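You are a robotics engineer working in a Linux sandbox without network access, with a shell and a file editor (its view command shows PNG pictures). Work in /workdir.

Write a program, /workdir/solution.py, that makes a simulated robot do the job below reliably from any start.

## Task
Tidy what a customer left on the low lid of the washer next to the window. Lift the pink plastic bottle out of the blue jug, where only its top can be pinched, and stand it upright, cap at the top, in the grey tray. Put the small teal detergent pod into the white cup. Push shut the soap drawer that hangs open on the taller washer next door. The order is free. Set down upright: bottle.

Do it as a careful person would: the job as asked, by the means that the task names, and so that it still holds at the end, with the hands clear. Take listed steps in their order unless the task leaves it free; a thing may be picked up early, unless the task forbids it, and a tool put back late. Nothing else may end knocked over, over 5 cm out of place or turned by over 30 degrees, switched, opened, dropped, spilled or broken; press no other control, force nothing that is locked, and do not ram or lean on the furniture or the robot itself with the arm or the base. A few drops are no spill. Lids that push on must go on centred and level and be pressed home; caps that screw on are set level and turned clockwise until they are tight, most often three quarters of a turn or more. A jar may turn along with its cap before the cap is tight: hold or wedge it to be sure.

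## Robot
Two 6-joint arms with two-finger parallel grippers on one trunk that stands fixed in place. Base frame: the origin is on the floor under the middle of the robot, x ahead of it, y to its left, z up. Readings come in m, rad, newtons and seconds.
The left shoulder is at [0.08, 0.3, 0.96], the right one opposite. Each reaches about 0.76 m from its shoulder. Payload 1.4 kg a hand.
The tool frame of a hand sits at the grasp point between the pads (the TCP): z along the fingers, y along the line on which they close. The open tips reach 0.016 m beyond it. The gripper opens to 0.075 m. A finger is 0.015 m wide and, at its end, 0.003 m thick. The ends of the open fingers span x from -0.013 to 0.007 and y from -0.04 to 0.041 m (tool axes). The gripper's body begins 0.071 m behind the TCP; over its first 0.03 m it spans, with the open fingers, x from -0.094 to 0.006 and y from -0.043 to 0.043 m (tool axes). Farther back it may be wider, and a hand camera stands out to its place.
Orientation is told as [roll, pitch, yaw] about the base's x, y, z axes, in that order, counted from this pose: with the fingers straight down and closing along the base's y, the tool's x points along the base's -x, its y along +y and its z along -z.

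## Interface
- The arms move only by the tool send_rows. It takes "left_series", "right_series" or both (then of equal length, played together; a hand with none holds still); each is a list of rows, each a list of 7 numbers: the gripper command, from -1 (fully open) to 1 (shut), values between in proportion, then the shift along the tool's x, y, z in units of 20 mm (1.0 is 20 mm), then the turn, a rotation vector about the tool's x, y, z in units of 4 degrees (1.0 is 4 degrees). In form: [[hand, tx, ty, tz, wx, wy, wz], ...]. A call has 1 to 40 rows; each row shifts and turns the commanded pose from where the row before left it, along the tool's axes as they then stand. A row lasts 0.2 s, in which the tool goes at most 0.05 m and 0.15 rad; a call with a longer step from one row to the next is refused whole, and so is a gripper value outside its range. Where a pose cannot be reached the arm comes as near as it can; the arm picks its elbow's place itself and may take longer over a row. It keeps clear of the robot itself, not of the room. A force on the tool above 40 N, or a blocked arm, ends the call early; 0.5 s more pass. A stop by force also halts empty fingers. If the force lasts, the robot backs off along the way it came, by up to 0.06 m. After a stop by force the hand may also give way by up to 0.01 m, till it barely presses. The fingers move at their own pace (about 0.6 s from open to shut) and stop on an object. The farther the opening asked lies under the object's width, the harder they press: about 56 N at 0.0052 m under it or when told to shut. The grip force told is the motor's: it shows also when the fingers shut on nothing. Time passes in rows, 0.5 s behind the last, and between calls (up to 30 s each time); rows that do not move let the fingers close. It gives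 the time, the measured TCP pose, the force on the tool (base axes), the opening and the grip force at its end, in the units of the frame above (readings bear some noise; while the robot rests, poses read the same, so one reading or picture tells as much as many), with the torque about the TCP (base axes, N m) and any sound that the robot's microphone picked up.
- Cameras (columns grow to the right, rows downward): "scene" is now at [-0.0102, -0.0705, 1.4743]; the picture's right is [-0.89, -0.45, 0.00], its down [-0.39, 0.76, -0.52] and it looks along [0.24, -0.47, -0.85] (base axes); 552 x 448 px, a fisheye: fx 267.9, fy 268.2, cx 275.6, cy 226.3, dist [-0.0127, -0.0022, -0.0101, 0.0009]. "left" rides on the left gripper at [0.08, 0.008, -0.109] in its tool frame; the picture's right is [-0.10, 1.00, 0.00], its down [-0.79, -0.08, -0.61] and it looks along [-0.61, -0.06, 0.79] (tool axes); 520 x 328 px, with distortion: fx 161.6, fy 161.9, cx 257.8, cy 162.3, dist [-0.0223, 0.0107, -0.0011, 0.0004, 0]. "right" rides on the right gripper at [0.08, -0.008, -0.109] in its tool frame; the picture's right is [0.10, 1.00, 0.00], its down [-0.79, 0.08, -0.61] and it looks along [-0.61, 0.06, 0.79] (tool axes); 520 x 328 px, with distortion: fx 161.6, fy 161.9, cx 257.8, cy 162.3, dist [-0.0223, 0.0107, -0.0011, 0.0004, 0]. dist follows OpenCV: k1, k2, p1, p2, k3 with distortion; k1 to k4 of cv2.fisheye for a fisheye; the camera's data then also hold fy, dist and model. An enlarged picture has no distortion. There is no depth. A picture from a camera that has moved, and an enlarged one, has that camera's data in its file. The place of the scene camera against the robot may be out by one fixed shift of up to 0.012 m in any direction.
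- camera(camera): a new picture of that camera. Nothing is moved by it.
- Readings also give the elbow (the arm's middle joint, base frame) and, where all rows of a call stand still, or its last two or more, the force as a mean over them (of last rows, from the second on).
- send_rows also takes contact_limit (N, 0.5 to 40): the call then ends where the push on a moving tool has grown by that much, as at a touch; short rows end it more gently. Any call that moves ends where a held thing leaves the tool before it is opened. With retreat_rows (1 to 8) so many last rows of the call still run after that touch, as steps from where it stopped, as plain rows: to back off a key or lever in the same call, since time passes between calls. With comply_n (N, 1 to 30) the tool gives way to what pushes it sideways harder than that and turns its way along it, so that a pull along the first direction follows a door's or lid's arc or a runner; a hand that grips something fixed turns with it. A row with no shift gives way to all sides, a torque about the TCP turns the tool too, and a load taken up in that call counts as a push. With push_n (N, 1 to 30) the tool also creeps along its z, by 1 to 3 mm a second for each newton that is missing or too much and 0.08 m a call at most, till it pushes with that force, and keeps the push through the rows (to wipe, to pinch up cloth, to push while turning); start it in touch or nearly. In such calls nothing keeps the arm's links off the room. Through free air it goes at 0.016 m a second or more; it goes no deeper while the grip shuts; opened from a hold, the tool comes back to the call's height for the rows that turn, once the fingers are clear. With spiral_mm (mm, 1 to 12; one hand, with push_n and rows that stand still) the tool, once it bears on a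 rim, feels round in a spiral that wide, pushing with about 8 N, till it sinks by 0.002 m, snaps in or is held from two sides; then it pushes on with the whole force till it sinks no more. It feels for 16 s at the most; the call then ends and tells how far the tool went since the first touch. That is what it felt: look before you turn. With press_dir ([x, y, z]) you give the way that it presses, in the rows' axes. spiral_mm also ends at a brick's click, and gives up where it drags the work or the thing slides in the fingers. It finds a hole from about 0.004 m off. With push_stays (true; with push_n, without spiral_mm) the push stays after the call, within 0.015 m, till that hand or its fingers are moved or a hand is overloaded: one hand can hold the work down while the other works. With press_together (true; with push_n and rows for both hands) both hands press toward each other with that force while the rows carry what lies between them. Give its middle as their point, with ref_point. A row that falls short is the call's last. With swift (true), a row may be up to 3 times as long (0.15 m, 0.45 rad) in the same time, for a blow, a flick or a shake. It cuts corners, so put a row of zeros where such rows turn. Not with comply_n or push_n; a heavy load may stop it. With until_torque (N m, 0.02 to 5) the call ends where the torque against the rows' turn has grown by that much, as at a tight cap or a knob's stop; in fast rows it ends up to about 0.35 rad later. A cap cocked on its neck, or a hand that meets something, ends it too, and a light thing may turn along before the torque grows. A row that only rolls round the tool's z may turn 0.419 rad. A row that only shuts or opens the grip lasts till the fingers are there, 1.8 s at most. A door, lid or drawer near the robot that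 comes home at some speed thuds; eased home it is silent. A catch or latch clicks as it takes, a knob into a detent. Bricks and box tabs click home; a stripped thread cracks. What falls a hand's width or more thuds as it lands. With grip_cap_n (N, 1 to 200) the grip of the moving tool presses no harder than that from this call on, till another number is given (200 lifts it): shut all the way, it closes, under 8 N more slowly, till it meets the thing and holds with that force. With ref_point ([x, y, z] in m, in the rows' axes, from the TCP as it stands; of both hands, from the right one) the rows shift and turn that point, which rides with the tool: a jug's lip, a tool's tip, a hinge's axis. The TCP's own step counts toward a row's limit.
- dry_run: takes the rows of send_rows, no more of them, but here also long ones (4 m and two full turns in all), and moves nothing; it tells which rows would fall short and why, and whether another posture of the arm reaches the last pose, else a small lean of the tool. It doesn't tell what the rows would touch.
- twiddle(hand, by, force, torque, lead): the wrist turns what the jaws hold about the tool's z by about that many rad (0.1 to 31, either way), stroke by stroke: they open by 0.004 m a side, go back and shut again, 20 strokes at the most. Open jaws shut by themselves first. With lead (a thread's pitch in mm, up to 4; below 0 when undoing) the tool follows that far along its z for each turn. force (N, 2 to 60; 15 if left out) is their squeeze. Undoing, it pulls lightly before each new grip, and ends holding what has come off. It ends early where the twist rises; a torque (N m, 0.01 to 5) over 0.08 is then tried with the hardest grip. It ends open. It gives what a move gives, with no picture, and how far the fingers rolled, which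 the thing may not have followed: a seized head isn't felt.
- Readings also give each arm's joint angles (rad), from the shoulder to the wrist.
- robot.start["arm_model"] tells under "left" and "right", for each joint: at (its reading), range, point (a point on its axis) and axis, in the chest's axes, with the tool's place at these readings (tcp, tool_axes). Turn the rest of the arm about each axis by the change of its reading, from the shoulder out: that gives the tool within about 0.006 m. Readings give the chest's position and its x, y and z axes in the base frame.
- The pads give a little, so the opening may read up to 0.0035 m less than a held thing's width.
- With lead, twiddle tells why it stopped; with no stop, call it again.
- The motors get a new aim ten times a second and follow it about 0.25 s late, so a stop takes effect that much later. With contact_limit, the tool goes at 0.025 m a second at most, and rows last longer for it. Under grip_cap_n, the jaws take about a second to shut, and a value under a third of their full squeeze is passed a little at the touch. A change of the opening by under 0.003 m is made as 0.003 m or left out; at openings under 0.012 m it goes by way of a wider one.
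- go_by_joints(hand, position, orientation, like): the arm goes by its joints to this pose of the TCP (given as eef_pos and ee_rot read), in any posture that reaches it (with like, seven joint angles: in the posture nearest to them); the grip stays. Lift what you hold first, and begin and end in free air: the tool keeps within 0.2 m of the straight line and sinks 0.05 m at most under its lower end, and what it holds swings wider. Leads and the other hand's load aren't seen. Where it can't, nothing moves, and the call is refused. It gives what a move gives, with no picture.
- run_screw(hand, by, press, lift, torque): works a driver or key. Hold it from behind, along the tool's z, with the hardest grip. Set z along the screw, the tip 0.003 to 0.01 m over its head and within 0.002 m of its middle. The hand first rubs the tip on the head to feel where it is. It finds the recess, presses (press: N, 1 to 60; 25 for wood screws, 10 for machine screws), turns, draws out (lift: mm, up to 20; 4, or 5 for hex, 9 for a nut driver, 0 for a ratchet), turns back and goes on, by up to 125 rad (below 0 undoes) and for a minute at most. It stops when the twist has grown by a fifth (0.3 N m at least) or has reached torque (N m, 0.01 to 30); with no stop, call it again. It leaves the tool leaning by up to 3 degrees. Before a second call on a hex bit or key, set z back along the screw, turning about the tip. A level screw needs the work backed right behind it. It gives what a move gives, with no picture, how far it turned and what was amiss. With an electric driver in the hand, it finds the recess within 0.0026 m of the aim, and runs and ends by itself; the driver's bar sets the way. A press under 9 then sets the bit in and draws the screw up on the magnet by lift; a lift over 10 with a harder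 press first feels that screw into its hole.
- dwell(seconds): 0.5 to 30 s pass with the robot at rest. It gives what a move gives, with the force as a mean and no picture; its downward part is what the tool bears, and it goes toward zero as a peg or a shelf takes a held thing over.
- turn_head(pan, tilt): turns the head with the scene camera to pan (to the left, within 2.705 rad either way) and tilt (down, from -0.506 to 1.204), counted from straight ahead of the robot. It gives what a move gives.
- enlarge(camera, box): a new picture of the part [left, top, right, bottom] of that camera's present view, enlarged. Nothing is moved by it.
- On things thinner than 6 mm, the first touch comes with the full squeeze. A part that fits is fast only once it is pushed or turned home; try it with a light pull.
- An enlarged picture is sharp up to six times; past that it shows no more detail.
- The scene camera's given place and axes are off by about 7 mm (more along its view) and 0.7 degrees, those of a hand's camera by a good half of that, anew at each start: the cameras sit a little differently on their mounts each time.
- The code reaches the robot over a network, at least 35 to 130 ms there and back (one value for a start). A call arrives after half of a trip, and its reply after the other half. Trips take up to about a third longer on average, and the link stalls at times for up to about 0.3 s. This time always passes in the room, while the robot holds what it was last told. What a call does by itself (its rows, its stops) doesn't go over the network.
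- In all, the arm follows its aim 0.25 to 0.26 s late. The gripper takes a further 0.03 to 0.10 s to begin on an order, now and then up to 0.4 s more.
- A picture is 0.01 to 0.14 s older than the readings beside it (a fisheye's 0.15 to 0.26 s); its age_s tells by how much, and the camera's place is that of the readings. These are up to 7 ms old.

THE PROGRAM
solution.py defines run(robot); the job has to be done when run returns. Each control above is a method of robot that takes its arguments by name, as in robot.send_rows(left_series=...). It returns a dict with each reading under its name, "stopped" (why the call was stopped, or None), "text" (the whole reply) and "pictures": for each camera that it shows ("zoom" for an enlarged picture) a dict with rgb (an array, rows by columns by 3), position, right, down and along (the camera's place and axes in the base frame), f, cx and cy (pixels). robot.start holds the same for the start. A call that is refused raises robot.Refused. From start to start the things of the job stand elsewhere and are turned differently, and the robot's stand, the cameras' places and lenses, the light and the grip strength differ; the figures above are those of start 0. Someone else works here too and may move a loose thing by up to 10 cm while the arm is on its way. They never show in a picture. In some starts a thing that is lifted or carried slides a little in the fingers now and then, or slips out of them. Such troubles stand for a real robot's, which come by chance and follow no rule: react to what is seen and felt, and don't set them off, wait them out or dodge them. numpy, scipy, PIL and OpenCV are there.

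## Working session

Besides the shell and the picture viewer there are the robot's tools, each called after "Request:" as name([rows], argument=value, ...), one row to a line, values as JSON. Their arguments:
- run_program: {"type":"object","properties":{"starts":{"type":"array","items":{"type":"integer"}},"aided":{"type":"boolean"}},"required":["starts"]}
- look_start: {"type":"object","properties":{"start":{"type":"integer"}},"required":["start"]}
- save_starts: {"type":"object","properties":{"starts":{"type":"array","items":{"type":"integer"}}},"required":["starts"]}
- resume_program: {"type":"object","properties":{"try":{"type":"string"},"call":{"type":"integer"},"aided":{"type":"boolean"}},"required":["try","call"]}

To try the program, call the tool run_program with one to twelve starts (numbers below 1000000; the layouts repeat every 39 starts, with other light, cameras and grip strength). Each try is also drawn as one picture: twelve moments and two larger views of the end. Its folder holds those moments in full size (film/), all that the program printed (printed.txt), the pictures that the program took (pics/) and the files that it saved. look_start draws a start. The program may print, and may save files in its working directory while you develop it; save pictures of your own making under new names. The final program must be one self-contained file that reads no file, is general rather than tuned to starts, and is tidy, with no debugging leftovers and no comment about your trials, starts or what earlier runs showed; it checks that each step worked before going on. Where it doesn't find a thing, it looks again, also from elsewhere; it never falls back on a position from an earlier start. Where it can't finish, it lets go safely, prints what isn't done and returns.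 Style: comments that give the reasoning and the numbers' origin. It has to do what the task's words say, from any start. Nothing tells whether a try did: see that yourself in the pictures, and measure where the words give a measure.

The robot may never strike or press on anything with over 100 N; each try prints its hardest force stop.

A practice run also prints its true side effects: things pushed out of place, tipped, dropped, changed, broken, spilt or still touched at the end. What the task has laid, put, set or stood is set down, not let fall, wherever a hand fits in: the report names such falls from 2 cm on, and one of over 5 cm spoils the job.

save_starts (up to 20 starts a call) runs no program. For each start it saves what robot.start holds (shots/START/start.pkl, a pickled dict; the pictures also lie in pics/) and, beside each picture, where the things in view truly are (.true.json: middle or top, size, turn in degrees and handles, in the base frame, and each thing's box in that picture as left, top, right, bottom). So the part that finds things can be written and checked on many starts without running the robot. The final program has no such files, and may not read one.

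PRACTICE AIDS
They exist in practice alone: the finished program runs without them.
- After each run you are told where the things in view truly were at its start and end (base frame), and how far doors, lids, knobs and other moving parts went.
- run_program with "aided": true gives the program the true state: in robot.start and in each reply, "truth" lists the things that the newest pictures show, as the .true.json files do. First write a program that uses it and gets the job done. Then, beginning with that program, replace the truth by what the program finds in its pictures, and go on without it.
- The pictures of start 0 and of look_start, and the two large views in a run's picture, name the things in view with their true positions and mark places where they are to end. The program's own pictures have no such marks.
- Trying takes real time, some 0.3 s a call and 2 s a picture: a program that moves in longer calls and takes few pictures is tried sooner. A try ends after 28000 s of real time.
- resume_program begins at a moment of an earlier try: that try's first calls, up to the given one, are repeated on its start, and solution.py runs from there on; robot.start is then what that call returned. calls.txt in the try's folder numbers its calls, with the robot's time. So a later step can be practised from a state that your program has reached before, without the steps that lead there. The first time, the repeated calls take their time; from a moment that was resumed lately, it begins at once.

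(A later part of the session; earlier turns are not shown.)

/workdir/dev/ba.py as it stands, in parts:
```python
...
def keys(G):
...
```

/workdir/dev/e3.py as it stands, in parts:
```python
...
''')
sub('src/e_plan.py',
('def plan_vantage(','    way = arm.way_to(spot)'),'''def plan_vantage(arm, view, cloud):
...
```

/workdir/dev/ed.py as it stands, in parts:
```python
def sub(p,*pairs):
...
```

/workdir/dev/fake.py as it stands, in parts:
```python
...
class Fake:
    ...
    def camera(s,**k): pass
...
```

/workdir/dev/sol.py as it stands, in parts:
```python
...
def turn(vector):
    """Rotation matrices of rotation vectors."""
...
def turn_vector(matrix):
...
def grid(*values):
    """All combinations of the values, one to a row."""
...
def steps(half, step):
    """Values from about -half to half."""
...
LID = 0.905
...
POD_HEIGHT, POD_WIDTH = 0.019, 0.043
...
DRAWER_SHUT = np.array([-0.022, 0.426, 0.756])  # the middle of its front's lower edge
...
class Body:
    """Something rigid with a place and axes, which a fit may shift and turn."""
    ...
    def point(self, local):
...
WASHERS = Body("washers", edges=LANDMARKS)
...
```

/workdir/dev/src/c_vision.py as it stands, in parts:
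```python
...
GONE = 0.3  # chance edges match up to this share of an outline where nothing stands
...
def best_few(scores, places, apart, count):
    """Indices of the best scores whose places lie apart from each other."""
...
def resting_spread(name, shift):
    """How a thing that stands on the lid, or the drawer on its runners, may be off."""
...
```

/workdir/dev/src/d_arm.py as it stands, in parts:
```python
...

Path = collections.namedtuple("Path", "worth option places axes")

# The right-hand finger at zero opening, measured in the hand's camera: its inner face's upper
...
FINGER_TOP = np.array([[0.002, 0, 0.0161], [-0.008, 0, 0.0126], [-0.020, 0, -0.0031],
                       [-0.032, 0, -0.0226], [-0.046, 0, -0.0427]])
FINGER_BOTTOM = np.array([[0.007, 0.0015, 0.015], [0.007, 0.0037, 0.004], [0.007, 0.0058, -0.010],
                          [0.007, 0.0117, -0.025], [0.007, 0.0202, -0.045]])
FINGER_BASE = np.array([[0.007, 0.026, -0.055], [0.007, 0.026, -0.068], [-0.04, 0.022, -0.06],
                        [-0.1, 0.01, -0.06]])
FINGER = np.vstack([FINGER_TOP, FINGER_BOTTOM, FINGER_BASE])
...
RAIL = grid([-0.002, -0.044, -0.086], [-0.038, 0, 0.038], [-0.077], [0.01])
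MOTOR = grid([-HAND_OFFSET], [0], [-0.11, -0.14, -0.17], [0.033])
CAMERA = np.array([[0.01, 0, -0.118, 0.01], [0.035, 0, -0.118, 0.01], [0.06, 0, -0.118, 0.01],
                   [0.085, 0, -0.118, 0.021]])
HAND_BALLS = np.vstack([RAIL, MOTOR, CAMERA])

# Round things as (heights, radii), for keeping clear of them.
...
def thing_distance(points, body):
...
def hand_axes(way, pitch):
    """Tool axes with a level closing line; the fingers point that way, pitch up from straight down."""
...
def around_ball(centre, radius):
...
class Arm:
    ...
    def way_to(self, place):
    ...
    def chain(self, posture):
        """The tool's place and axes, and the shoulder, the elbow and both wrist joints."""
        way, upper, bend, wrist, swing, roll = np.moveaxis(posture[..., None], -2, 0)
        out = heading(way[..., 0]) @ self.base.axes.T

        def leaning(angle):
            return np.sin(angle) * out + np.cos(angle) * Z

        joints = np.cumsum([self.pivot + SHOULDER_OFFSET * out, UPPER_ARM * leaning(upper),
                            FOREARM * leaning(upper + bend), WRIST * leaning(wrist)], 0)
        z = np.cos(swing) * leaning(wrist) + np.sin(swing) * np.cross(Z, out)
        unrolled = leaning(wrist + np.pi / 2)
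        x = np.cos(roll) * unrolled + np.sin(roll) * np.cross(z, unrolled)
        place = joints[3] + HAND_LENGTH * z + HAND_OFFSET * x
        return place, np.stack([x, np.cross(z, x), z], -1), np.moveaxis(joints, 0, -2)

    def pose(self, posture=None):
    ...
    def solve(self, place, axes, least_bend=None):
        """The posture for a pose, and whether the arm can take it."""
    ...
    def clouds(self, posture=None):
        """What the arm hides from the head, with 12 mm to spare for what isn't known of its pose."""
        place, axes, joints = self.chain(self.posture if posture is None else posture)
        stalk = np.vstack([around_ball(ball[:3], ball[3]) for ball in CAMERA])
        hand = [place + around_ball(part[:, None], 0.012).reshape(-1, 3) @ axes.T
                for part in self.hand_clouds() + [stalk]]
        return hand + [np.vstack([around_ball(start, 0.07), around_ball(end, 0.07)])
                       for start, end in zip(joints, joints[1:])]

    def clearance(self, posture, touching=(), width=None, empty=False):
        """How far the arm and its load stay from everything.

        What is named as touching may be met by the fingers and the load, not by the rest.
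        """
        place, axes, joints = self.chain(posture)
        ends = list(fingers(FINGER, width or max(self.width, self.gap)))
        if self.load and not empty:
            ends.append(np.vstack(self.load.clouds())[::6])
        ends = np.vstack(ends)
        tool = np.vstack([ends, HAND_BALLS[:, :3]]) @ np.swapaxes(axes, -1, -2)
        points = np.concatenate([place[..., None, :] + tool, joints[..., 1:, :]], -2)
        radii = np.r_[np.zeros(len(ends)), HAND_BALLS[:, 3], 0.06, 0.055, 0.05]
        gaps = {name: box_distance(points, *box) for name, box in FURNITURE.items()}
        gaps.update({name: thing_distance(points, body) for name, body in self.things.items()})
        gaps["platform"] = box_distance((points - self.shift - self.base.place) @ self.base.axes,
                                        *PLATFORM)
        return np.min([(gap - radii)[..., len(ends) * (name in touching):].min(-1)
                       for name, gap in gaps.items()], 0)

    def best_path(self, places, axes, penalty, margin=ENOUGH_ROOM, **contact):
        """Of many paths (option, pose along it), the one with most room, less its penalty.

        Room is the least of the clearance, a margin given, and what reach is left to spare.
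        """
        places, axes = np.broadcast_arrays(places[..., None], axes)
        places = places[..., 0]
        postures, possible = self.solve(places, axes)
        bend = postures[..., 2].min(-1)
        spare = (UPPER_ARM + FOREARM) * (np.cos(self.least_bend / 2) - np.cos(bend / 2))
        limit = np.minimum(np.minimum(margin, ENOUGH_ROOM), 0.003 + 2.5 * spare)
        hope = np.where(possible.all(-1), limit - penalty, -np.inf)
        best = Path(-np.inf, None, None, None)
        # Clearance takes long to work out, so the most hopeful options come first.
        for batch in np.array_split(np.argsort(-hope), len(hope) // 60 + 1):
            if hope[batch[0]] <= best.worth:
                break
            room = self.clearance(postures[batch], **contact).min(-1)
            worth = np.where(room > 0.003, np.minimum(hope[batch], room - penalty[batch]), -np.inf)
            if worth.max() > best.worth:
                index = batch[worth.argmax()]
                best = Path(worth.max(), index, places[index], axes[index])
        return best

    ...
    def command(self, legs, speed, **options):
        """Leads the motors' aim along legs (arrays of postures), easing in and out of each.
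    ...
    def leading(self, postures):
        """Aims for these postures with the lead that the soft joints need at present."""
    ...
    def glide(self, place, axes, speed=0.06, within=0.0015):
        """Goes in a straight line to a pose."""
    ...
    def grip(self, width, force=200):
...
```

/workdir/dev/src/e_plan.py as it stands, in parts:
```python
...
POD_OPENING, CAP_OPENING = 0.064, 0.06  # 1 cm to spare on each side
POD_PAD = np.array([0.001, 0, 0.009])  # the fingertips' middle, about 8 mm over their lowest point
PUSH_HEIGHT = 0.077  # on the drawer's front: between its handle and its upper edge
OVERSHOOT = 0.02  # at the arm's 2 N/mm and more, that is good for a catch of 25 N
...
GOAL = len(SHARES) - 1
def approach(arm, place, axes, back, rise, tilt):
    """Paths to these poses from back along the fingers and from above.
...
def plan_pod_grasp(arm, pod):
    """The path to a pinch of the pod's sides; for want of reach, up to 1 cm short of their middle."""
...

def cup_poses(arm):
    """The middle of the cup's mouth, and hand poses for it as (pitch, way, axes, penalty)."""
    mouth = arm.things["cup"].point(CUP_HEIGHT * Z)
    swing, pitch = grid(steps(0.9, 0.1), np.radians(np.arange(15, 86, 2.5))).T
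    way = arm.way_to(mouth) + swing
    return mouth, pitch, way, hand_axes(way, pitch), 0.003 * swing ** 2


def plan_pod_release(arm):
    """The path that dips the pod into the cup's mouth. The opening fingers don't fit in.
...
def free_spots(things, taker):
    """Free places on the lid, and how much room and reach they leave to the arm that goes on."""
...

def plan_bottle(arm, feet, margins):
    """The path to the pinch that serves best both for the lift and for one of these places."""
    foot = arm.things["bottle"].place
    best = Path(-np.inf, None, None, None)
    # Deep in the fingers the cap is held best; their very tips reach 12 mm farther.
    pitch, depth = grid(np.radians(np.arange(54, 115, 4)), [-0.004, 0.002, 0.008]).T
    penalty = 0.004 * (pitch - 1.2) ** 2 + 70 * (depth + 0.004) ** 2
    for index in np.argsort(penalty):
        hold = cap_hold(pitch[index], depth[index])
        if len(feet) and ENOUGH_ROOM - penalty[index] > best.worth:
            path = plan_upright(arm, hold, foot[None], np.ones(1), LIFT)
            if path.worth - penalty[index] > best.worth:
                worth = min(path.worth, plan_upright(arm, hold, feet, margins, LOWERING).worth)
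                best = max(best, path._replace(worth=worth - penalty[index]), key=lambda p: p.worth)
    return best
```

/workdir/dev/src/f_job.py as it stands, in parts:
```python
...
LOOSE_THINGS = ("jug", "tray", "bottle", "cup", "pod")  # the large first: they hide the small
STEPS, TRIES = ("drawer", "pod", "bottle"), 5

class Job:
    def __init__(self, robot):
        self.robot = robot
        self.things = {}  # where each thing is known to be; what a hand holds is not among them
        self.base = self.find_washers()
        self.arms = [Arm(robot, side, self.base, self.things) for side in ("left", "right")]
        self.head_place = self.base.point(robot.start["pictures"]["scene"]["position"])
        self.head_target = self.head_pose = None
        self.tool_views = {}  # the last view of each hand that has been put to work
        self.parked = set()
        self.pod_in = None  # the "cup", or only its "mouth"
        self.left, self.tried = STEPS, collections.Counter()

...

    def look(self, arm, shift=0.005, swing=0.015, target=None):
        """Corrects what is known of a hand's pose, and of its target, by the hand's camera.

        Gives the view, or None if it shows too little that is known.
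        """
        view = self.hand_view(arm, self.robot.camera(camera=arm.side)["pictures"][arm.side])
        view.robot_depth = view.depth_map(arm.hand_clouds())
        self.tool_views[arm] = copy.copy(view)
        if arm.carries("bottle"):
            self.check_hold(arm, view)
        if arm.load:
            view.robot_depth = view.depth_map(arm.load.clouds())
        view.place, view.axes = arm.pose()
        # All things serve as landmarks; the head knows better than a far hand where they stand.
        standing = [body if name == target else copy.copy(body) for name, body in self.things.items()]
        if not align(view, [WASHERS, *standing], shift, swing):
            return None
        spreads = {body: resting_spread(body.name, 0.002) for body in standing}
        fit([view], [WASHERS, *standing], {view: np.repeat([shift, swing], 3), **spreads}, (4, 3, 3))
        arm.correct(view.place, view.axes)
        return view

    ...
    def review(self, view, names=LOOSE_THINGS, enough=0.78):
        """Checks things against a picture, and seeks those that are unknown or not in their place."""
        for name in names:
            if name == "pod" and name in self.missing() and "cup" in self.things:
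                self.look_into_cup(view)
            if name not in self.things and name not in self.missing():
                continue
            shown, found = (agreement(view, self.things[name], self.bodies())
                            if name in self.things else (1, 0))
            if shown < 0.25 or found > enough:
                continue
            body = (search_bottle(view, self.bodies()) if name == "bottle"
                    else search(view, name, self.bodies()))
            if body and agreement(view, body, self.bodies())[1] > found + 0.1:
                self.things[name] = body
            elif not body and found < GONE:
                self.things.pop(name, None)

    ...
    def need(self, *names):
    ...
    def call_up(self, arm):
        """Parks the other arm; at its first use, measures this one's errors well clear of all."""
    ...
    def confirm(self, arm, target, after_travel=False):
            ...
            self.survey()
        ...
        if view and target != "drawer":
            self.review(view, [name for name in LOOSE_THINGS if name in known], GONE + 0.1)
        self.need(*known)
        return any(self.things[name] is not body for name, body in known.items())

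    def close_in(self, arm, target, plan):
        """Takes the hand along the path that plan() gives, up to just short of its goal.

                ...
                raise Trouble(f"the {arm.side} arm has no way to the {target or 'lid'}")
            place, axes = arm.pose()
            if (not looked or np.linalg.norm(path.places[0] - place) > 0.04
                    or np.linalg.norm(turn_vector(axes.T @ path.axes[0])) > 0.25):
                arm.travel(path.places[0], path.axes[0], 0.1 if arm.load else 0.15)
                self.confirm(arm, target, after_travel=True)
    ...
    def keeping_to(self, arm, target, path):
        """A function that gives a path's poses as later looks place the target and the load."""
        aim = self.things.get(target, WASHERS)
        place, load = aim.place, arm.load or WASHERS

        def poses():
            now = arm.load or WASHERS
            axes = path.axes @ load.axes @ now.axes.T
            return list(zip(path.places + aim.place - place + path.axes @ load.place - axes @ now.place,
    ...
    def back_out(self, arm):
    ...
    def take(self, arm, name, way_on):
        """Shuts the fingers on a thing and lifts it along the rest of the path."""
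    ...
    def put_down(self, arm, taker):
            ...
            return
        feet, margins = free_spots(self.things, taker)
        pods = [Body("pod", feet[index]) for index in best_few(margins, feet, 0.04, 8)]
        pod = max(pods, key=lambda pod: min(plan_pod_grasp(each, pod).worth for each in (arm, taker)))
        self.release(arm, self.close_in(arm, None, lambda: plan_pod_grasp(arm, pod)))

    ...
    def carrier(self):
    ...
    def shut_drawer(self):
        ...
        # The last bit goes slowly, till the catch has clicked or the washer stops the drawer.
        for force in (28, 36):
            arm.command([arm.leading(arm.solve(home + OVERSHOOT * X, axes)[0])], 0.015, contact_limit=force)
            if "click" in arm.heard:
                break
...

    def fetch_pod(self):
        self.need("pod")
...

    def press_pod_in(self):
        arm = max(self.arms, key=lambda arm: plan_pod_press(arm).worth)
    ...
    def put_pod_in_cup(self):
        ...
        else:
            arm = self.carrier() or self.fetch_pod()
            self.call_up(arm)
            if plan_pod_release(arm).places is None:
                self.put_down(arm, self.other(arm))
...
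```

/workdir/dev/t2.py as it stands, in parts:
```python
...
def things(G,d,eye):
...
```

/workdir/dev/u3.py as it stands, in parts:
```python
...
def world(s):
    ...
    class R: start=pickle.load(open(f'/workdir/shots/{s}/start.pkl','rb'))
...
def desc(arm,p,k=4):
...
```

```bash
cd /workdir/dev; tail -c +29001 src/f_job.py; cat hook.py; cat ed.py; cat build.py; cat rep.sh
```

```text
"""dev only: records calls, snapshots of looks and a text log"""
import zlib,pickle,copy,time,traceback,numpy as np
from truth import SH,frame
def body_d(b): return (b.name,b.place.copy(),b.axes.copy())
def view_d(v):
    d={k:copy.deepcopy(x) for k,x in v.__dict__.items() if k not in('image','robot_depth','edge_maps')}
    d['image']=v.image.astype(np.uint8); d['robot_depth']=zlib.compress(v.robot_depth.astype(np.float16).tobytes(),1); return d
class Rec:
    def __init__(s,robot,log): s._r=robot; s.start=robot.start; s.Refused=robot.Refused; s.calls=[]; s.log=log; s.T={}; s.note(robot.start); s.t=0; s.last=robot.start
    def note(s,r):
        for t in r.get('truth',[]) or []:
            n=SH.get(t['name'],t['name']); o=s.T.get(n); s.T[n]=t
            if o and n in('jug','cup','tray') and np.linalg.norm(np.subtract(o['centre'],t['centre']))>0.004: s.log('   TRUTH',n,np.round(1e3*np.subtract(t['centre'],o['centre'])),t.get('tilt'))
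            if o and n in('pod','bottle') and abs(o['centre'][2]-t['centre'][2])<0.003 and t['centre'][2]<(0.92 if n=='pod' else 1.011) and np.linalg.norm(np.subtract(o['centre'],t['centre']))>0.008: s.log('   TRUTH',n,np.round(1e3*np.subtract(t['centre'],o['centre'])),t.get('tilt'))
    def __getattr__(s,name):
        f=getattr(s._r,name)
        def call(**k):
            r=f(**k); s.calls.append((name,k,r)); s.note(r); s.t=r.get('time',s.t)
            if name in('send_rows','dwell'): s.last=r
            tx=r.get('text','')
            extra=[l for l in tx.split('\n') if l and 'joints allow' not in l and not l.split(':')[0].startswith(('left_','right_','time','chest','head pan','truth'))] if name in('send_rows','dwell') else []
            if extra: s.log('   text:',' | '.join(extra)[:400])
            return r
        return call
def wrap(G):
    def run(robot):
        np.set_printoptions(precision=4,suppress=True,linewidth=220)
        out=open('log.txt','w'); snaps=[]; st={}
        def log(*a): print('%3d %6.1f'%(len(rec.calls),rec.t),*a,file=out,flush=True)
        rec=Rec(robot,log); F=None
        try: F=frame(rec.T)
        except Exception: pass
        Job,Arm=G['Job'],G['Arm']; saved=[]
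        def patch(C,n,mk):
            if hasattr(C,n): f=getattr(C,n); saved.append((C,n,f)); setattr(C,n,mk(f))
        def tw(n):
            if F and n in rec.T and 'centre' in rec.T[n]: return F[0].T@(np.array(rec.T[n]['centre'])-F[1])
        HALF=dict(jug=.065,cup=.0425,tray=.03,pod=.0095,bottle=.0995)
        def report(job,view,tag):
            B=job.bodies(); o=[]
            for b in B+[G['WASHERS']]:
                sh,fo=G['agreement'](view,b,B); t=tw(b.name); e=''
                if t is not None and b.name in HALF: e=' e'+str(np.round(1e3*(b.point([0,0,HALF[b.name]])-t)).astype(int))
                if b.name=='drawer': e=' open %.0f'%(1e3*(G['DRAWER_SHUT'][0]-b.place[0]))
                if sh>0.02: o.append('%s %.0f/%.0f%s'%(b.name[:4],100*sh,100*fo,e))
            log('#%d'%len(snaps),tag,'; '.join(o))
            snaps.append(dict(tag=tag,view=view_d(view),bodies=[body_d(b) for b in B],held=[a.load.name for a in job.arms if a.load],T=copy.deepcopy(rec.T),F=F,call=len(rec.calls),pre=st.pop('pre',None)))
        def mk_hv(f):
            def g(self,arm,pic):
                v=f(self,arm,pic); st['view']=v; st['pre']=dict(place=arm.pose()[0],axes=arm.pose()[1],bodies=[body_d(b) for b in self.bodies()],gap=arm.gap,side=arm.side); return v
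            return g
        def mk_look(f):
            def g(self,arm,*a,**k):
                p0,A0=arm.pose()
                try: return f(self,arm,*a,**k)
                finally:
                    log('look',arm.side,a,'%.2f'%getattr(G['align'],'last',0),'d',np.round(1e3*(arm.pose()[0]-p0),1),np.degrees(G['turn_vector'](A0.T@arm.pose()[1])).round(1),'off',np.degrees(arm.offsets).round(1),np.round(1e3*arm.shift).astype(int),*(['load',np.round(1e3*arm.load.hinge,1),np.degrees(np.arctan2(arm.load.axes[[2,1],2],-arm.load.axes[0,2])).round(1)] if arm.load else []))
                    report(self,st['view'],arm.side)
            return g
        def mk_lens(f):
            def g(self,arm):
                f(self,arm); log('lens',arm.side,arm.lens_shift); snaps.append(dict(tag='lens',view=view_d(st['view']),bodies=[],gap=arm.gap,call=len(rec.calls)))
            return g
        def mk_head(f):
            def g(self,*a,**k):
                v=f(self,*a,**k); st['head']=v; st['pre']=dict(bodies=[body_d(b) for b in self.bodies()]); return v
            return g
        def mk_survey(f):
            def g(self,*a,**k):
                r=f(self,*a,**k); report(self,st['head'],'head'); return r
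            return g
        def logged(n,fmt):
            f=G[n]
            def g(*a,**k):
                G['search'].last=None; r=f(*a,**k); (n=='through_mouth' and (a[2]=='jug' and r<0.2 or r!=r) or n=='search_bottle' and r) or log('  ',n,fmt(a,r)); return r
            G[n]=g; gsaved.append((n,f))
        gsaved=[]
        def sfmt(a,r):
            l=G['search'].last or getattr(gsaved[0][1],'last',None)
            return '%s %s %s'%(a[1] if isinstance(a[1],str) else '', 'ok' if r else 'NONE', l and '%.2f %s'%(l[0],l[1].place.round(3)))
        logged('search',sfmt); logged('search_bottle',sfmt); logged('through_mouth',lambda a,r:'%s %.2f slant %.0f'%(a[2],r,np.degrees(np.arccos(G['unit'](a[0].eye-a[1].place)[2]))))
        logged('search_drawer',lambda a,r:r and ('open %.1f'%(1e3*(G['DRAWER_SHUT'][0]-r.place[0])),G['agreement'](a[0],r,[])))
        def mk_watch(f):
            def g(self,arm,view):
                p0,A0=arm.pose(); f(self,arm,view); log('   watch d',np.round(1e3*(arm.pose()[0]-p0),1),np.degrees(G['turn_vector'](A0.T@arm.pose()[1])).round(1),'tilt %.1f'%np.degrees(np.arccos(min(1,arm.held().axes[2,2]))),'true',rec.T['bottle'].get('tilt') if 'bottle' in rec.T else None)
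            return g
        def mk_move(n):
            def mk(f):
                def g(self,*a,**k):
                    c=len(rec.calls); t=time.process_time()
                    try: return f(self,*a,**k)
                    finally:
                        p,A=self.pose(); lead=self.pose(self.aim)[0]-p
                        err=np.round(1e3*(p-a[0]),1) if n in('travel','glide') else ''
                        log(' ',n,self.side,'n%d'%(len(rec.calls)-c),'at',p.round(3),'p%.0f'%np.degrees(np.arccos(-A[2,2])),'b%.2f'%self.posture[2],'err',err,'lead',np.round(1e3*lead).astype(int),'F',self.force.round(0),'gap',self.gap,rec.last.get(self.side+'_finger_force'))
                return g
            return mk
        patch(Job,'hand_view',mk_hv); patch(Job,'look',mk_look); patch(Job,'measure_lens',mk_lens); patch(Job,'head_look',mk_head)
        patch(Job,'survey',mk_survey); patch(Job,'watch_bottle',mk_watch)
        for n in('travel','glide','grip'): patch(Arm,n,mk_move(n))
        def mk_step(n):
            def mk(f):
                def g(self,*a,**k):
                    log('==',n)
                    try: return f(self,*a,**k)
                    except Exception as e: log('!!',repr(e)); raise
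                return g
            return mk
        for n in('shut_drawer','put_pod_in_cup','move_bottle','put_down','press_pod_in','stand_bottle','look_down'): patch(Job,n,mk_step(n))
        try: RUN(rec)
        except Exception: log(traceback.format_exc()); print(traceback.format_exc()[-600:])
        finally:
            for C,n,f in saved: setattr(C,n,f)
            for n,f in gsaved: G[n]=f
            pickle.dump(snaps,open('snaps.pkl','wb'))
            pickle.dump(dict(start={k:v for k,v in robot.start.items()},calls=[(n,k,{a:b for a,b in r.items() if a!='pictures'}) for n,k,r in rec.calls]),open('calls.pkl','wb'))
    RUN=G['run']
    return run
def sub(p,*pairs):
    p='/workdir/dev/'+p; s=open(p).read()
    for a,b in zip(pairs[::2],pairs[1::2]):
        if isinstance(a,tuple):
            i=s.index(a[0]); j=s.index(a[1],i) if a[1] else len(s); s=s[:i]+b+s[j:]
        else:
            assert a in s,a
            s=s.replace(a,b)
    open(p,'w').write(s)
import glob,sys
src=''.join(open(f).read() for f in sorted(glob.glob('/workdir/dev/src/*.py'))).rstrip()+'\n'
open('/workdir/dev/sol.py','w').write(src)
if 'dev' in sys.argv: open('/workdir/solution.py','w').write(src+"\n\nimport sys\nsys.path.insert(0,'/workdir/dev')\nimport hook\nrun=hook.wrap(globals())\n")
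if 'final' in sys.argv: open('/workdir/solution.py','w').write(src)
# short report of the newest runs: rep.sh prefix
for d in /workdir/runs/$1*; do echo "## $(basename $d): $(tr '\n' ' ' < $d/printed.txt | cut -c1-${2:-400})"; grep -E 'TRUTH|text:|Traceback|Error' $d/log.txt | grep -v 'changed by as much' | grep -v 'row 1 .*held thing left' | sed 's/  */ /g' | cut -c1-130 | head -${3:-8}; done
```

```bash
cd /workdir/dev; cp -r src src_014; python build.py final; cat fake.py; cat v2.py; cat u3.py; cat snap.py; ls /workdir/runs
```

```text
import sys,time,pickle,io,contextlib,numpy as np,sol
from sol import *
from u3 import world
from kin import rot_of,DOWN
class Fake:
    Refused=RuntimeError
    def __init__(s,n):
        s.start=pickle.load(open(f'/workdir/shots/{n}/start.pkl','rb')); s.st={k:v for k,v in s.start.items() if k!='pictures'}; s.t=0; s.n=0; s.low=(1,''); s.job=None; s.tilt=0
    def send_rows(s,**k):
        h='left' if 'left_series' in k else 'right'; p=np.array(s.st[h+'_eef_pos']); R=rot_of(s.st[h+'_ee_rot']); rows=k[h+'_series']; assert 1<=len(rows)<=40
        arm=[a for a in s.job.arms if a.side==h][0]; caller=[f.name for f in __import__('traceback').extract_stack()]
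        for r in rows:
            assert np.linalg.norm(r[1:4])*.02<=.05 and np.radians(4*np.linalg.norm(r[4:]))<=.15 and -1<=r[0]<=1,r
            p=p+R@r[1:4]*.02; R=R@turn(np.radians(4*np.array(r[4:])))
            if 'travel' in caller:
                q=arm.solve(arm.base.point(p),arm.base.axes@R,0)[0]; s.low=min(s.low,(float(arm.clearance(q)),h+' '+caller[caller.index('travel')-1]+(' '+arm.load.name if arm.load else '')))
            if arm.load and arm.load.name=='bottle': s.tilt=max(s.tilt,np.degrees(np.arccos(min(1,(R@arm.load.axes)[2,2]))))
        w=(1-rows[-1][0])/2*.075
        if w<.03:
            w=0
            P=arm.base.point(p)
            for n,z,g in(('pod',.01,.028),('bottle',.19,.035)):
                b=s.job.things.get(n)
                if (b and np.linalg.norm(b.point(z*Z)-P)<.02) or (arm.load and arm.load.name==n): w=g
        s.st.update({h+'_eef_pos':p,h+'_ee_rot':Rotation.from_matrix(R@DOWN).as_euler('xyz'),h+'_grip_width':w,h+'_finger_force':3 if .02<w<.04 else 0}); s.t+=.2*len(rows)+.5; s.n+=1
        return dict(s.st,stopped=None,text='',heard='click')
    def camera(s,**k): pass
def trial(n):
    th,arms=world(n); r=Fake(n)
    th.setdefault('pod',Body('pod',[0.03,th['jug'].place[1]-0.09,LID]))
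    class J(Job):
        def find_washers(s): return arms[0].base
        def survey(s): return None
        def head_look(s,*a): return None
        def review(s,*a,**k): return []
        def scout(s): pass
        def look(s,arm,*a,**k):
            v=View(r.start['pictures'][arm.side],r.start[arm.side+'_eef_pos'],rot_of(r.start[arm.side+'_ee_rot'])); v.place,v.axes=np.zeros(3),np.eye(3); v.robot_depth=v.depth_map(arm.hand_clouds()); s.tool_views[arm]=v; s.la=arm; return True
        def look_down(s,spot):
            Job.look_down(s,spot); s.pod_in='cup'; spot=spot.mean(0)-0.04*Z; p,A=s.la.pose(); d=p+A@s.tool_views[s.la].mount_place-spot; print('slant %.0f h %.2f roll %.1f'%(np.degrees(np.arccos(unit(d)[2])),d[2],s.la.posture[5]))
        def measure_lens(s,arm): pass
        def release(s,arm,w):
            b=Job.release(s,arm,w)
            if b.name=='pod': print('podtilt %.0f'%np.degrees(np.arccos(b.axes[2,2])))
            if b.name=='pod' and b.place[2]<0.93: s.things['pod']=Body('pod',[*b.place[:2],LID],b.axes)
            return b
    sol.search_drawer=lambda v:Body('drawer',DRAWER_SHUT) if j.things['drawer'].place[0]>-0.04 else j.things['drawer']
    j=J(r); r.job=j; j.things.update(th); t=time.time(); o=io.StringIO()
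    with contextlib.redirect_stdout(o):
        try: print(j.work())
        except SystemExit: pass
    return '%2d %3.0fs %3d calls cpu %2.0f low %.3f %-22s tilt %2.0f'%(n,r.t,r.n,time.time()-t,*r.low,r.tilt)+' '+o.getvalue().replace('\n','; ')
if __name__=='__main__':
    from multiprocessing import Pool
    for l in Pool(2).imap(trial,[int(a) for a in sys.argv[1:]] or range(39)): print(l)
from u3 import *
for s in range(39):
    th,(L,R)=world(s)
    if 'pod' not in th: print(s,'no pod'); continue
    p=th['pod']; path=plan_pod_grasp(R,p)
    if path.worth<0.008:
        print(s,'pod',p.place[:2],'yaw %.0f'%np.degrees(bearing(p.axes[:,0])),'jug',th['jug'].place[:2]-p.place[:2],'cup',th['cup'].place[:2]-p.place[:2],'R dist %.3f way %.0f'%(np.linalg.norm((p.place-R.pivot)[:2]),np.degrees(R.way_to(p.place))),desc(R,path))
import pickle,time,sys,numpy as np,sol
from sol import *
from truth import truth,frame
np.set_printoptions(precision=3,suppress=True,linewidth=200)
def world(s):
    T=truth(s); Rw,o=frame(T)
    class R: start=pickle.load(open(f'/workdir/shots/{s}/start.pkl','rb'))
    base=Body('base',-Rw.T@o,Rw.T); th={}
    for n in('jug','bottle','cup','tray','pod'):
        if n in T:
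            p=Rw.T@(T[n]['centre']-o); p[2]=LID+(0.004 if n=='bottle' else 0)
            th[n]=Body(n,p,Rw.T@turn(np.radians(T[n].get('yaw',0))*Z))
    th.setdefault('jug',Body('jug',th['bottle'].place-0.004*Z)); th['drawer']=Body('drawer',DRAWER_SHUT-0.1*X)
    return th,[Arm(R,h,base,th) for h in('left','right')]
def desc(arm,p,k=4):
    if p.places is None: return '    --     '
    A=p.axes[k]; return '%2.0f/p%3.0f/s%3.0f'%(p.worth*1e3,np.degrees(np.arccos(-A[2,2])),np.degrees(bearing(np.cross(A[:,1],Z))-arm.way_to(p.places[k])))
if __name__=='__main__':
  for s in range(39):
    th,(L,R)=world(s); t=time.time(); o=[f'{s:2d} push',desc(L,plan_push(L),0),desc(R,plan_push(R),0)]
    th['drawer'].place=DRAWER_SHUT.copy()
    if 'pod' in th: o+=['pod',desc(R,plan_pod_grasp(R))]; th.pop('pod')
    else: o+=['pod     ??     ']
    o+=['cup',desc(R,plan_pod_release(R,POD_PAD)),'bottle']
    best=-1
    for a in(L,R):
        p=plan_bottle(a,*tray_spots(th)); o+=[desc(a,p)]; best=max(best,p.worth)
        if p.places is not None: o+=['d%.0f'%(1e3*(th['bottle'].point(0.19*Z)-p.places[4])@p.axes[4][:,2])]
    if best<0.012:
        p=plan_bottle(R,*handover_spots(th,L)); o+=['relay',desc(R,p)]
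    print(*o,'%.1fs'%(time.time()-t))
import zlib,pickle,glob,sys,cv2,numpy as np,sol
from show import overlay
from mont import mont
def folder(k): return sorted(glob.glob(f'/workdir/runs/{k}*' if '_' in k else f'/workdir/runs/*_start{k}'))[-1]
def mkview(d):
    v=sol.View.__new__(sol.View); v.__dict__.update(d); v.image=d['image'].astype(np.float32); v.robot_depth=(np.frombuffer(zlib.decompress(d['robot_depth']),np.float16).reshape(v.image.shape[:2]) if isinstance(d['robot_depth'],bytes) else d['robot_depth']).astype(np.float32); v.edge_maps=sol.sharp_edges(v.image); return v
def mkbodies(l): return [sol.Body(*b) for b in l]
def load(k): return pickle.load(open(folder(k)+'/snaps.pkl','rb'))
if __name__=='__main__':
    cols=int(sys.argv[1]); sc=float(sys.argv[2]); ims=[]
    for a in sys.argv[3:]:
        k,idx=a.split(':'); S=load(k)
        for i in idx.split(','):
            raw=i.endswith('r'); i=int(i.rstrip('r')); s=S[i]; v=mkview(s['view'])
            im=overlay(v,[] if raw else mkbodies(s['bodies'])+[sol.WASHERS],sc)
            if not raw:
                m=cv2.resize((v.robot_depth<8).astype(np.uint8),im.shape[1::-1],interpolation=cv2.INTER_NEAREST); cv2.drawContours(im,cv2.findContours(m,cv2.RETR_LIST,cv2.CHAIN_APPROX_SIMPLE)[0],-1,(0,255,255),1)
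            if s['tag']=='head': im=im[int(70*sc):int(440*sc)]
            cv2.putText(im,f'{k}:{i}',(3,14),0,0.5,(0,255,255),1); ims.append(im)
    cv2.imwrite('/workdir/dev/m.png',mont(ims,cols))
002_start1
004_start11
005_start0
005_start11
005_start33
005_start4
006_start33
007_start25
008_start25
009_start25
010_start25
011_start25
012_start0
012_start11
012_start18
012_start33
012_start4
012_start8
013_start0
013_start11
013_start16
013_start2
014_start39
014_start40
014_start46
014_start51
014_start53
014_start55
014_start60
014_start69
014_start70
014_start74
```

Request:
run_program(starts=[3])

```text
start 3: the program ran to its end; ended at 208 s after 150 calls; force stops 0; side effects: none; picture: runs/015_start3/film.png
truly, at the start (base frame, m): opened softener bottle middle [0.689, -0.265, 1.008], turned -97.0 degrees; counter catch tray middle [0.665, -0.033, 0.935], turned -92.0 degrees; detergent pod middle [0.663, -0.383, 0.914], turned -177.0 degrees; dosing cup middle [0.697, -0.5, 0.948], turned -28.0 degrees; washer 3 soap drawer middle [0.57, 0.2, 0.794], slid to 0.1 (shut 0.0, open 0.15); washer 3 stop key middle [0.636, 0.321, 0.934], slid to -0.0 (shut 0.0, open 0.003); washer 3 start key middle [0.642, 0.37, 0.934], slid to -0.0 (shut 0.0, open 0.003); washer 4 soap drawer middle [0.586, -0.497, 0.794], slid to 0.0 (shut 0.0, open 0.15); wringer drip jug middle [0.689, -0.265, 0.97], turned -97.0 degrees; washer 3 rinse key middle [0.656, 0.494, 0.927], slid to -0.0 (shut 0.0, open 0.003); washer 3 quick key middle [0.66, 0.528, 0.927], slid to -0.0 (shut 0.0, open 0.003); washer 3 cold key middle [0.665, 0.528, 0.959], slid to -0.0 (shut 0.0, open 0.003); lid middle [0.689, -0.265, 1.099], turned -97.0 degrees; washer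 4 door middle [0.57, -0.223, 0.572], turned to 0.0 degrees (shut 0.0, open 92.0); washer 3 gentle key middle [0.664, 0.562, 0.927], slid to -0.0 (shut 0.0, open 0.003); washer 3 warm key middle [0.669, 0.561, 0.959], slid to -0.0 (shut 0.0, open 0.003)
truly, at the end (base frame, m): opened softener bottle middle [0.649, -0.035, 1.008], turned -76.0 degrees; counter catch tray middle [0.665, -0.033, 0.935], turned -92.0 degrees; dosing cup middle [0.697, -0.5, 0.948], turned -28.0 degrees; washer 3 soap drawer middle [0.669, 0.188, 0.794], slid to 0.0 (shut 0.0, open 0.15); washer 3 start key middle [0.642, 0.37, 0.934], slid to -0.0 (shut 0.0, open 0.003); washer 3 stop key middle [0.636, 0.321, 0.934], slid to -0.0 (shut 0.0, open 0.003); washer 4 soap drawer middle [0.586, -0.497, 0.794], slid to 0.0 (shut 0.0, open 0.15); washer 3 rinse key middle [0.656, 0.494, 0.927], slid to -0.0 (shut 0.0, open 0.003); washer 3 cold key middle [0.665, 0.528, 0.959], slid to -0.0 (shut 0.0, open 0.003); washer 3 quick key middle [0.66, 0.528, 0.927], slid to -0.0 (shut 0.0, open 0.003); washer 3 warm key middle [0.669, 0.561, 0.959], slid to -0.0 (shut 0.0, open 0.003); washer 3 gentle key middle [0.664, 0.562, 0.927], slid to -0.0 (shut 0.0, open 0.003); washer 3 hot key middle [0.673, 0.595, 0.959], slid to -0.0 (shut 0.0, open 0.003); washer 3 normal key middle [0.668, 0.596, 0.927], slid to -0.0 (shut 0.0, open 0.003); wringer drip jug middle [0.685, -0.265, 0.97], turned -97.0 degrees
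truly, parts that move: washer 3 soap drawer slides from 0 (shut) to 150 (open) mm: 100 at the start, -0 to 100 on the way, 0 at the end; washer 3 stop key slides from 0 (shut) to 3 (open) mm: -0 at the start, -0 to -0 on the way, -0 at the end; washer 3 start key slides from 0 (shut) to 3 (open) mm: -0 at the start, -0 to -0 on the way, -0 at the end; washer 4 soap drawer slides from 0 (shut) to 150 (open) mm: 0 at the start, 0 to 0 on the way, 0 at the end; washer 3 rinse key slides from 0 (shut) to 3 (open) mm: -0 at the start, -0 to -0 on the way, -0 at the end; washer 3 quick key slides from 0 (shut) to 3 (open) mm: -0 at the start, -0 to -0 on the way, -0 at the end; washer 3 cold key slides from 0 (shut) to 3 (open) mm: -0 at the start, -0 to -0 on the way, -0 at the end; washer 4 door turns from 0 (shut) to 92 (open) degrees: 0 at the start, 0 to 0 on the way, 0 at the end
All done.
```

View /workdir/runs/015_start3/film.png

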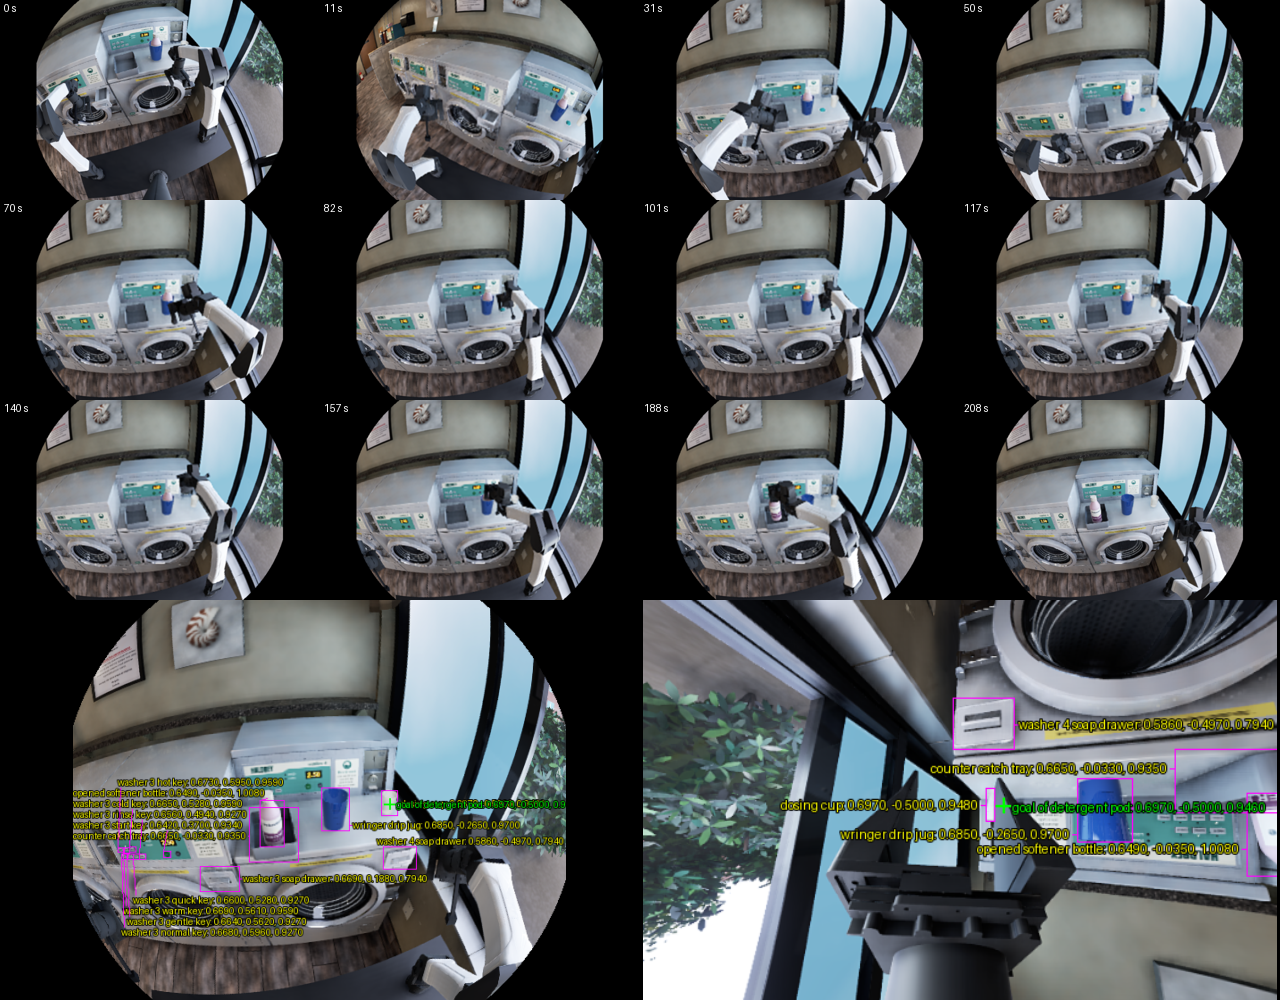

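```bash
cd /workdir/dev; cat > e1.py <<'EOF'
from ed import sub
sub('src/d_arm.py',
'''Path = collections.namedtuple("Path", "worth option places axes")
''','''Path = collections.namedtuple("Path", "worth room places axes")
NO_PATH = Path(-np.inf, -np.inf, None, None)
''',
'''                        [-0.1, 0.01, -0.06]])''','''                        [-0.1, 0.01, -0.06], [-0.074, 0.007, -0.045]])''',
'''[0.085, 0, -0.118, 0.021]])
HAND_BALLS = np.vstack([RAIL, MOTOR, CAMERA])
''','''[0.085, 0, -0.118, 0.018]])
HAND_BALLS = np.vstack([RAIL, MOTOR, CAMERA])
JOINT_RADII = np.array([0.06, 0.06, 0.055, 0.05, 0.035])
''',
'''"""The tool's place and axes, and the shoulder, the elbow and both wrist joints."""''',
'''"""The tool's place and axes; and the shoulder, elbow, two wrist joints and swing motor."""''',
'''        return place, np.stack([x, np.cross(z, x), z], -1), np.moveaxis(joints, 0, -2)
''','''        return (place, np.stack([x, np.cross(z, x), z], -1),
                np.stack([*joints, joints[3] - 0.045 * unrolled], -2))
''',
'''        return hand + [np.vstack([around_ball(start, 0.07), around_ball(end, 0.07)])
                       for start, end in zip(joints, joints[1:])]
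''','''        balls = list(map(around_ball, joints, JOINT_RADII + 0.012))
        return hand + list(map(np.vstack, zip(balls, balls[1:])))
''',
'HAND_BALLS[:, 3], 0.06, 0.055, 0.05]','HAND_BALLS[:, 3], JOINT_RADII[1:]]',
'''    def best_path(self''','''    def is_near(self, place, axes):
        """Whether the hand is within 4 cm and 0.25 rad of a pose."""
        here, here_axes = self.pose()
        return ((np.linalg.norm(place - here, axis=-1) < 0.04)
                & ((axes * here_axes).sum((-1, -2)) > 1 + 2 * np.cos(0.25)))

    def best_path(self''',
'''        places = places[..., 0]
''','''        places = places[..., 0]
        # A path that begins where the hand is gets 5 mm of favour, or it would waver between two.
        penalty = penalty - 0.005 * self.is_near(places[:, 0], axes[:, 0])
''',
'best = Path(-np.inf, None, None, None)','best = NO_PATH',
'Path(worth.max(), index, places','Path(worth[index], room[index], places')
sub('src/e_plan.py',
'best = Path(-np.inf, None, None, None)','best = NO_PATH',
'''def cup_poses(arm):''','''def plan_pod_drag(arm, end):
    """The path of shut fingertips that press the pod half flat and draw it along the lid.

    They may do that at any roll, so this gets into corners that a pinch doesn't.
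    """
    start = arm.things["pod"].place
    swing, pitch, roll = grid(steps(0.9, 0.15), np.radians(np.arange(10, 61, 5)), steps(1.8, 0.3)).T
    axes = hand_axes(arm.way_to(start) + swing, pitch) @ turn(roll[:, None] * Z)
    place = start + POD_HEIGHT / 2 * Z - axes @ FINGERTIP
    way_in = approach(arm, place, axes, 0.02, 0.06, 0.08)
    places, tilted = approach(arm, place + end - start, axes, 0.02, 0.06, 0.08)
    along = place[:, None] + np.linspace(0, end - start, 5)[1:-1]
    return arm.best_path(np.hstack([way_in[0], along, places[:, ::-2]]),
                         np.hstack([way_in[1], tilted[:, [GOAL] * 3], tilted[:, ::-2]]),
                         0.003 * swing ** 2 + 0.01 * pitch ** 2 + 0.001 * roll ** 2,
                         touching=["pod", "lid"], width=0.001)


def cup_poses(arm):''',
'''def plan_bottle(arm''','''def pod_spots(things, taker):
    """The pod at a few free places; while it lies on the lid, those that it can be slid to."""
    others = {name: body for name, body in things.items() if name != "pod"}
    feet, margins = free_spots(others, taker)
    if "pod" in things:
        lines = np.linspace(things["pod"].place, feet, 20) + 0.01 * Z
        gaps = np.min([thing_distance(lines, body) for body in others.values()], 0)
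        length = np.linalg.norm(lines[-1] - lines[0], axis=1)
        margins = np.where(gaps.min(0) > np.minimum(gaps[0] - 0.002, 0.035),
                           np.minimum(margins, 0.06) - 0.2 * length, -np.inf)
    return [Body("pod", feet[index]) for index in best_few(margins, feet, 0.035, 12)]


def plan_bottle(arm''',
'''PUSH_HEIGHT =''','''FINGERTIP = (FINGER_TOP[0] + FINGER_BOTTOM[0]) * [0.5, 0, 0.5]
PUSH_HEIGHT =''')
sub('src/f_job.py',
'"bottle"), 5','"bottle"), 6',
'''        self.parked = set()
''','''        self.parked = set()
        self.lost = set()  # what has dropped out of sight beside a working hand before
''',
'''    def look(self, arm, shift=0.005, swing=0.015, target=None):
        """Corrects what is known of a hand's pose, and of its target, by the hand's camera.
''','''    def look(self, arm, shift=0.005, swing=0.015, target=None):
        """Corrects what is known of a hand's pose, above all against its target, by its camera.
''',
'''[body if name == target else copy.copy(body) for name, body in self.things.items()]''','''[copy.copy(body) for body in self.things.values()]''',
'''        spreads = {body: resting_spread(body.name, 0.002) for body in standing}
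''','''        spreads = {body: resting_spread(body.name, 0.0005 if body.name == target else 0.002)
                   for body in standing}
''',
'''            elif not body and found < GONE:''','''            elif not body and shown > 0.5 and found < GONE:''',
'''if name in known], GONE + 0.1)
        self.need(*known)
        return any(self.things[name] is not body for name, body in known.items())
''','''if name in known], 0.55)
        # A bystander that goes missing is worth a new search once; after that it is the hand's shadow.
        lost = known.keys() - self.things.keys()
        self.things.update({name: known[name] for name in lost & self.lost - {target}})
        self.lost |= lost
        self.need(*known)
        return any(np.linalg.norm(self.things[name].place - body.place) > 0.006
                   for name, body in known.items())
''',
'''            place, axes = arm.pose()
            if (not looked or np.linalg.norm(path.places[0] - place) > 0.04
                    or np.linalg.norm(turn_vector(axes.T @ path.axes[0])) > 0.25):
''','''            if not looked or not arm.is_near(path.places[0], path.axes[0]):
''',
'''        aim = self.things.get(target, WASHERS)
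        place, load = aim.place, arm.load or WASHERS

        def poses():
            now = arm.load or WASHERS
''','''        place, load = self.things.get(target, WASHERS).place, arm.load or WASHERS

        def poses():
            aim, now = self.things.get(target, WASHERS), arm.load or WASHERS
''',
'''        feet, margins = free_spots(self.things, taker)
        pods = [Body("pod", feet[index]) for index in best_few(margins, feet, 0.04, 8)]
        pod = max(pods, key=lambda pod: min(plan_pod_grasp(each, pod).worth for each in (arm, taker)))
''','''        pod = max(pod_spots(self.things, taker),
                  key=lambda pod: min(plan_pod_grasp(each, pod).worth for each in (arm, taker)))
''',
'''        for force in (28, 36):
            arm.command([arm.leading(arm.solve(home + OVERSHOOT * X, axes)[0])], 0.015, contact_limit=force)
''','''        for force in (15, 24, 32):
            arm.command([arm.leading(arm.solve(home + OVERSHOOT * X, axes)[0])], 0.01, contact_limit=force)
''',
('''    def fetch_pod(self):''','''    def press_pod_in'''),'''    def drag_pod(self, arm):
        """Draws the pod out to where it can be pinched; tells whether there is a way to."""
        def worth(pod):
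            return min(plan_pod_grasp(arm, pod).room, plan_pod_drag(arm, pod.place).room, 0.015)

        pod = max(pod_spots(self.things, arm), key=worth, default=None)
        if pod is None or worth(pod) <= plan_pod_grasp(arm, self.things["pod"]).room:
            return False
        self.call_up(arm)
        arm.grip(0, 20)
        way_on = self.close_in(arm, "pod", lambda: plan_pod_drag(arm, pod.place))
        del self.things["pod"]
        arm.way_out = way_on[-1]
        for pose in way_on[:-1]:
            arm.glide(*pose, 0.04, 0.003)
        self.back_out(arm)
        arm.grip(POD_OPENING)
        return True

    def fetch_pod(self):
        self.need("pod")
        grasps = {arm: plan_pod_grasp(arm, self.things["pod"]) for arm in self.arms}
        arm = max(self.arms, key=lambda arm: (min(grasps[arm].worth, plan_pod_release(arm).worth),
                                              grasps[arm].worth,
                                              -np.linalg.norm(self.things["pod"].place - arm.pivot)))
        if grasps[arm].room > 0.008 or not self.drag_pod(arm):
            self.call_up(arm)
            arm.grip(POD_OPENING)
            self.take(arm, "pod", self.close_in(arm, "pod", lambda: plan_pod_grasp(arm, self.things["pod"])))

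''',
'''            arm = self.carrier() or self.fetch_pod()
            self.call_up(arm)
''','''            if not self.carrier():
                self.fetch_pod()
            arm = self.carrier()
            if not arm:
                return
            self.call_up(arm)
''')
EOF
python e1.py; python build.py dev
cat > v4.py <<'EOF'
from u3 import *
for s in range(39):
    th,(L,R)=world(s); th['drawer'].place=DRAWER_SHUT.copy()
    if s==14: th['pod']=Body('pod',R.base.point([0.679,-0.388,LID]),R.base.axes@turn(np.radians(-145)*Z))
    if 'pod' not in th: print(s,'no pod'); continue
    p=th['pod']; path=plan_pod_grasp(R,p)
    if path.room<0.012:
        print(s,'pod',p.place[:2],'jug',th['jug'].place[:2]-p.place[:2],'cup',th['cup'].place[:2]-p.place[:2],'R dist %.3f way %.0f'%(np.linalg.norm((p.place-R.pivot)[:2]),np.degrees(R.way_to(p.place))),desc(R,path),'room %.0f'%(1e3*path.room))
    if path.room<0.008:
        t=time.time(); o=[]
        for q in pod_spots(th,R):
            d=plan_pod_drag(R,q.place); o.append('%s %.0f/%.0f'%(np.round(100*(q.place-p.place)[:2]).astype(int),1e3*plan_pod_grasp(R,q).room,1e3*d.room)+(' p%.0f r%.1f'%(np.degrees(np.arccos(-d.axes[4][2,2])),R.solve(d.places[4],d.axes[4])[0][5]) if d.places is not None else ''))
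        print('    ',' | '.join(o[:7]),'%.1fs'%(time.time()-t))
EOF
OMP_NUM_THREADS=1 python -W ignore v4.py
```

```text
Traceback (most recent call last):
  File "/workdir/dev/v4.py", line 6, in <module>
    p=th['pod']; path=plan_pod_grasp(R,p)
                      ~~~~~~~~~~~~~~^^^^^
  File "/workdir/dev/sol.py", line 1129, in plan_pod_grasp
    return there_and_back(arm.best_path(
                          ~~~~~~~~~~~~~^
  File "/workdir/dev/sol.py", line 924, in best_path
    best = Path(worth[index], room[index], places[index], axes[index])
                ~~~~~^^^^^^^
IndexError: index 1653 is out of bounds for axis 0 with size 60
```

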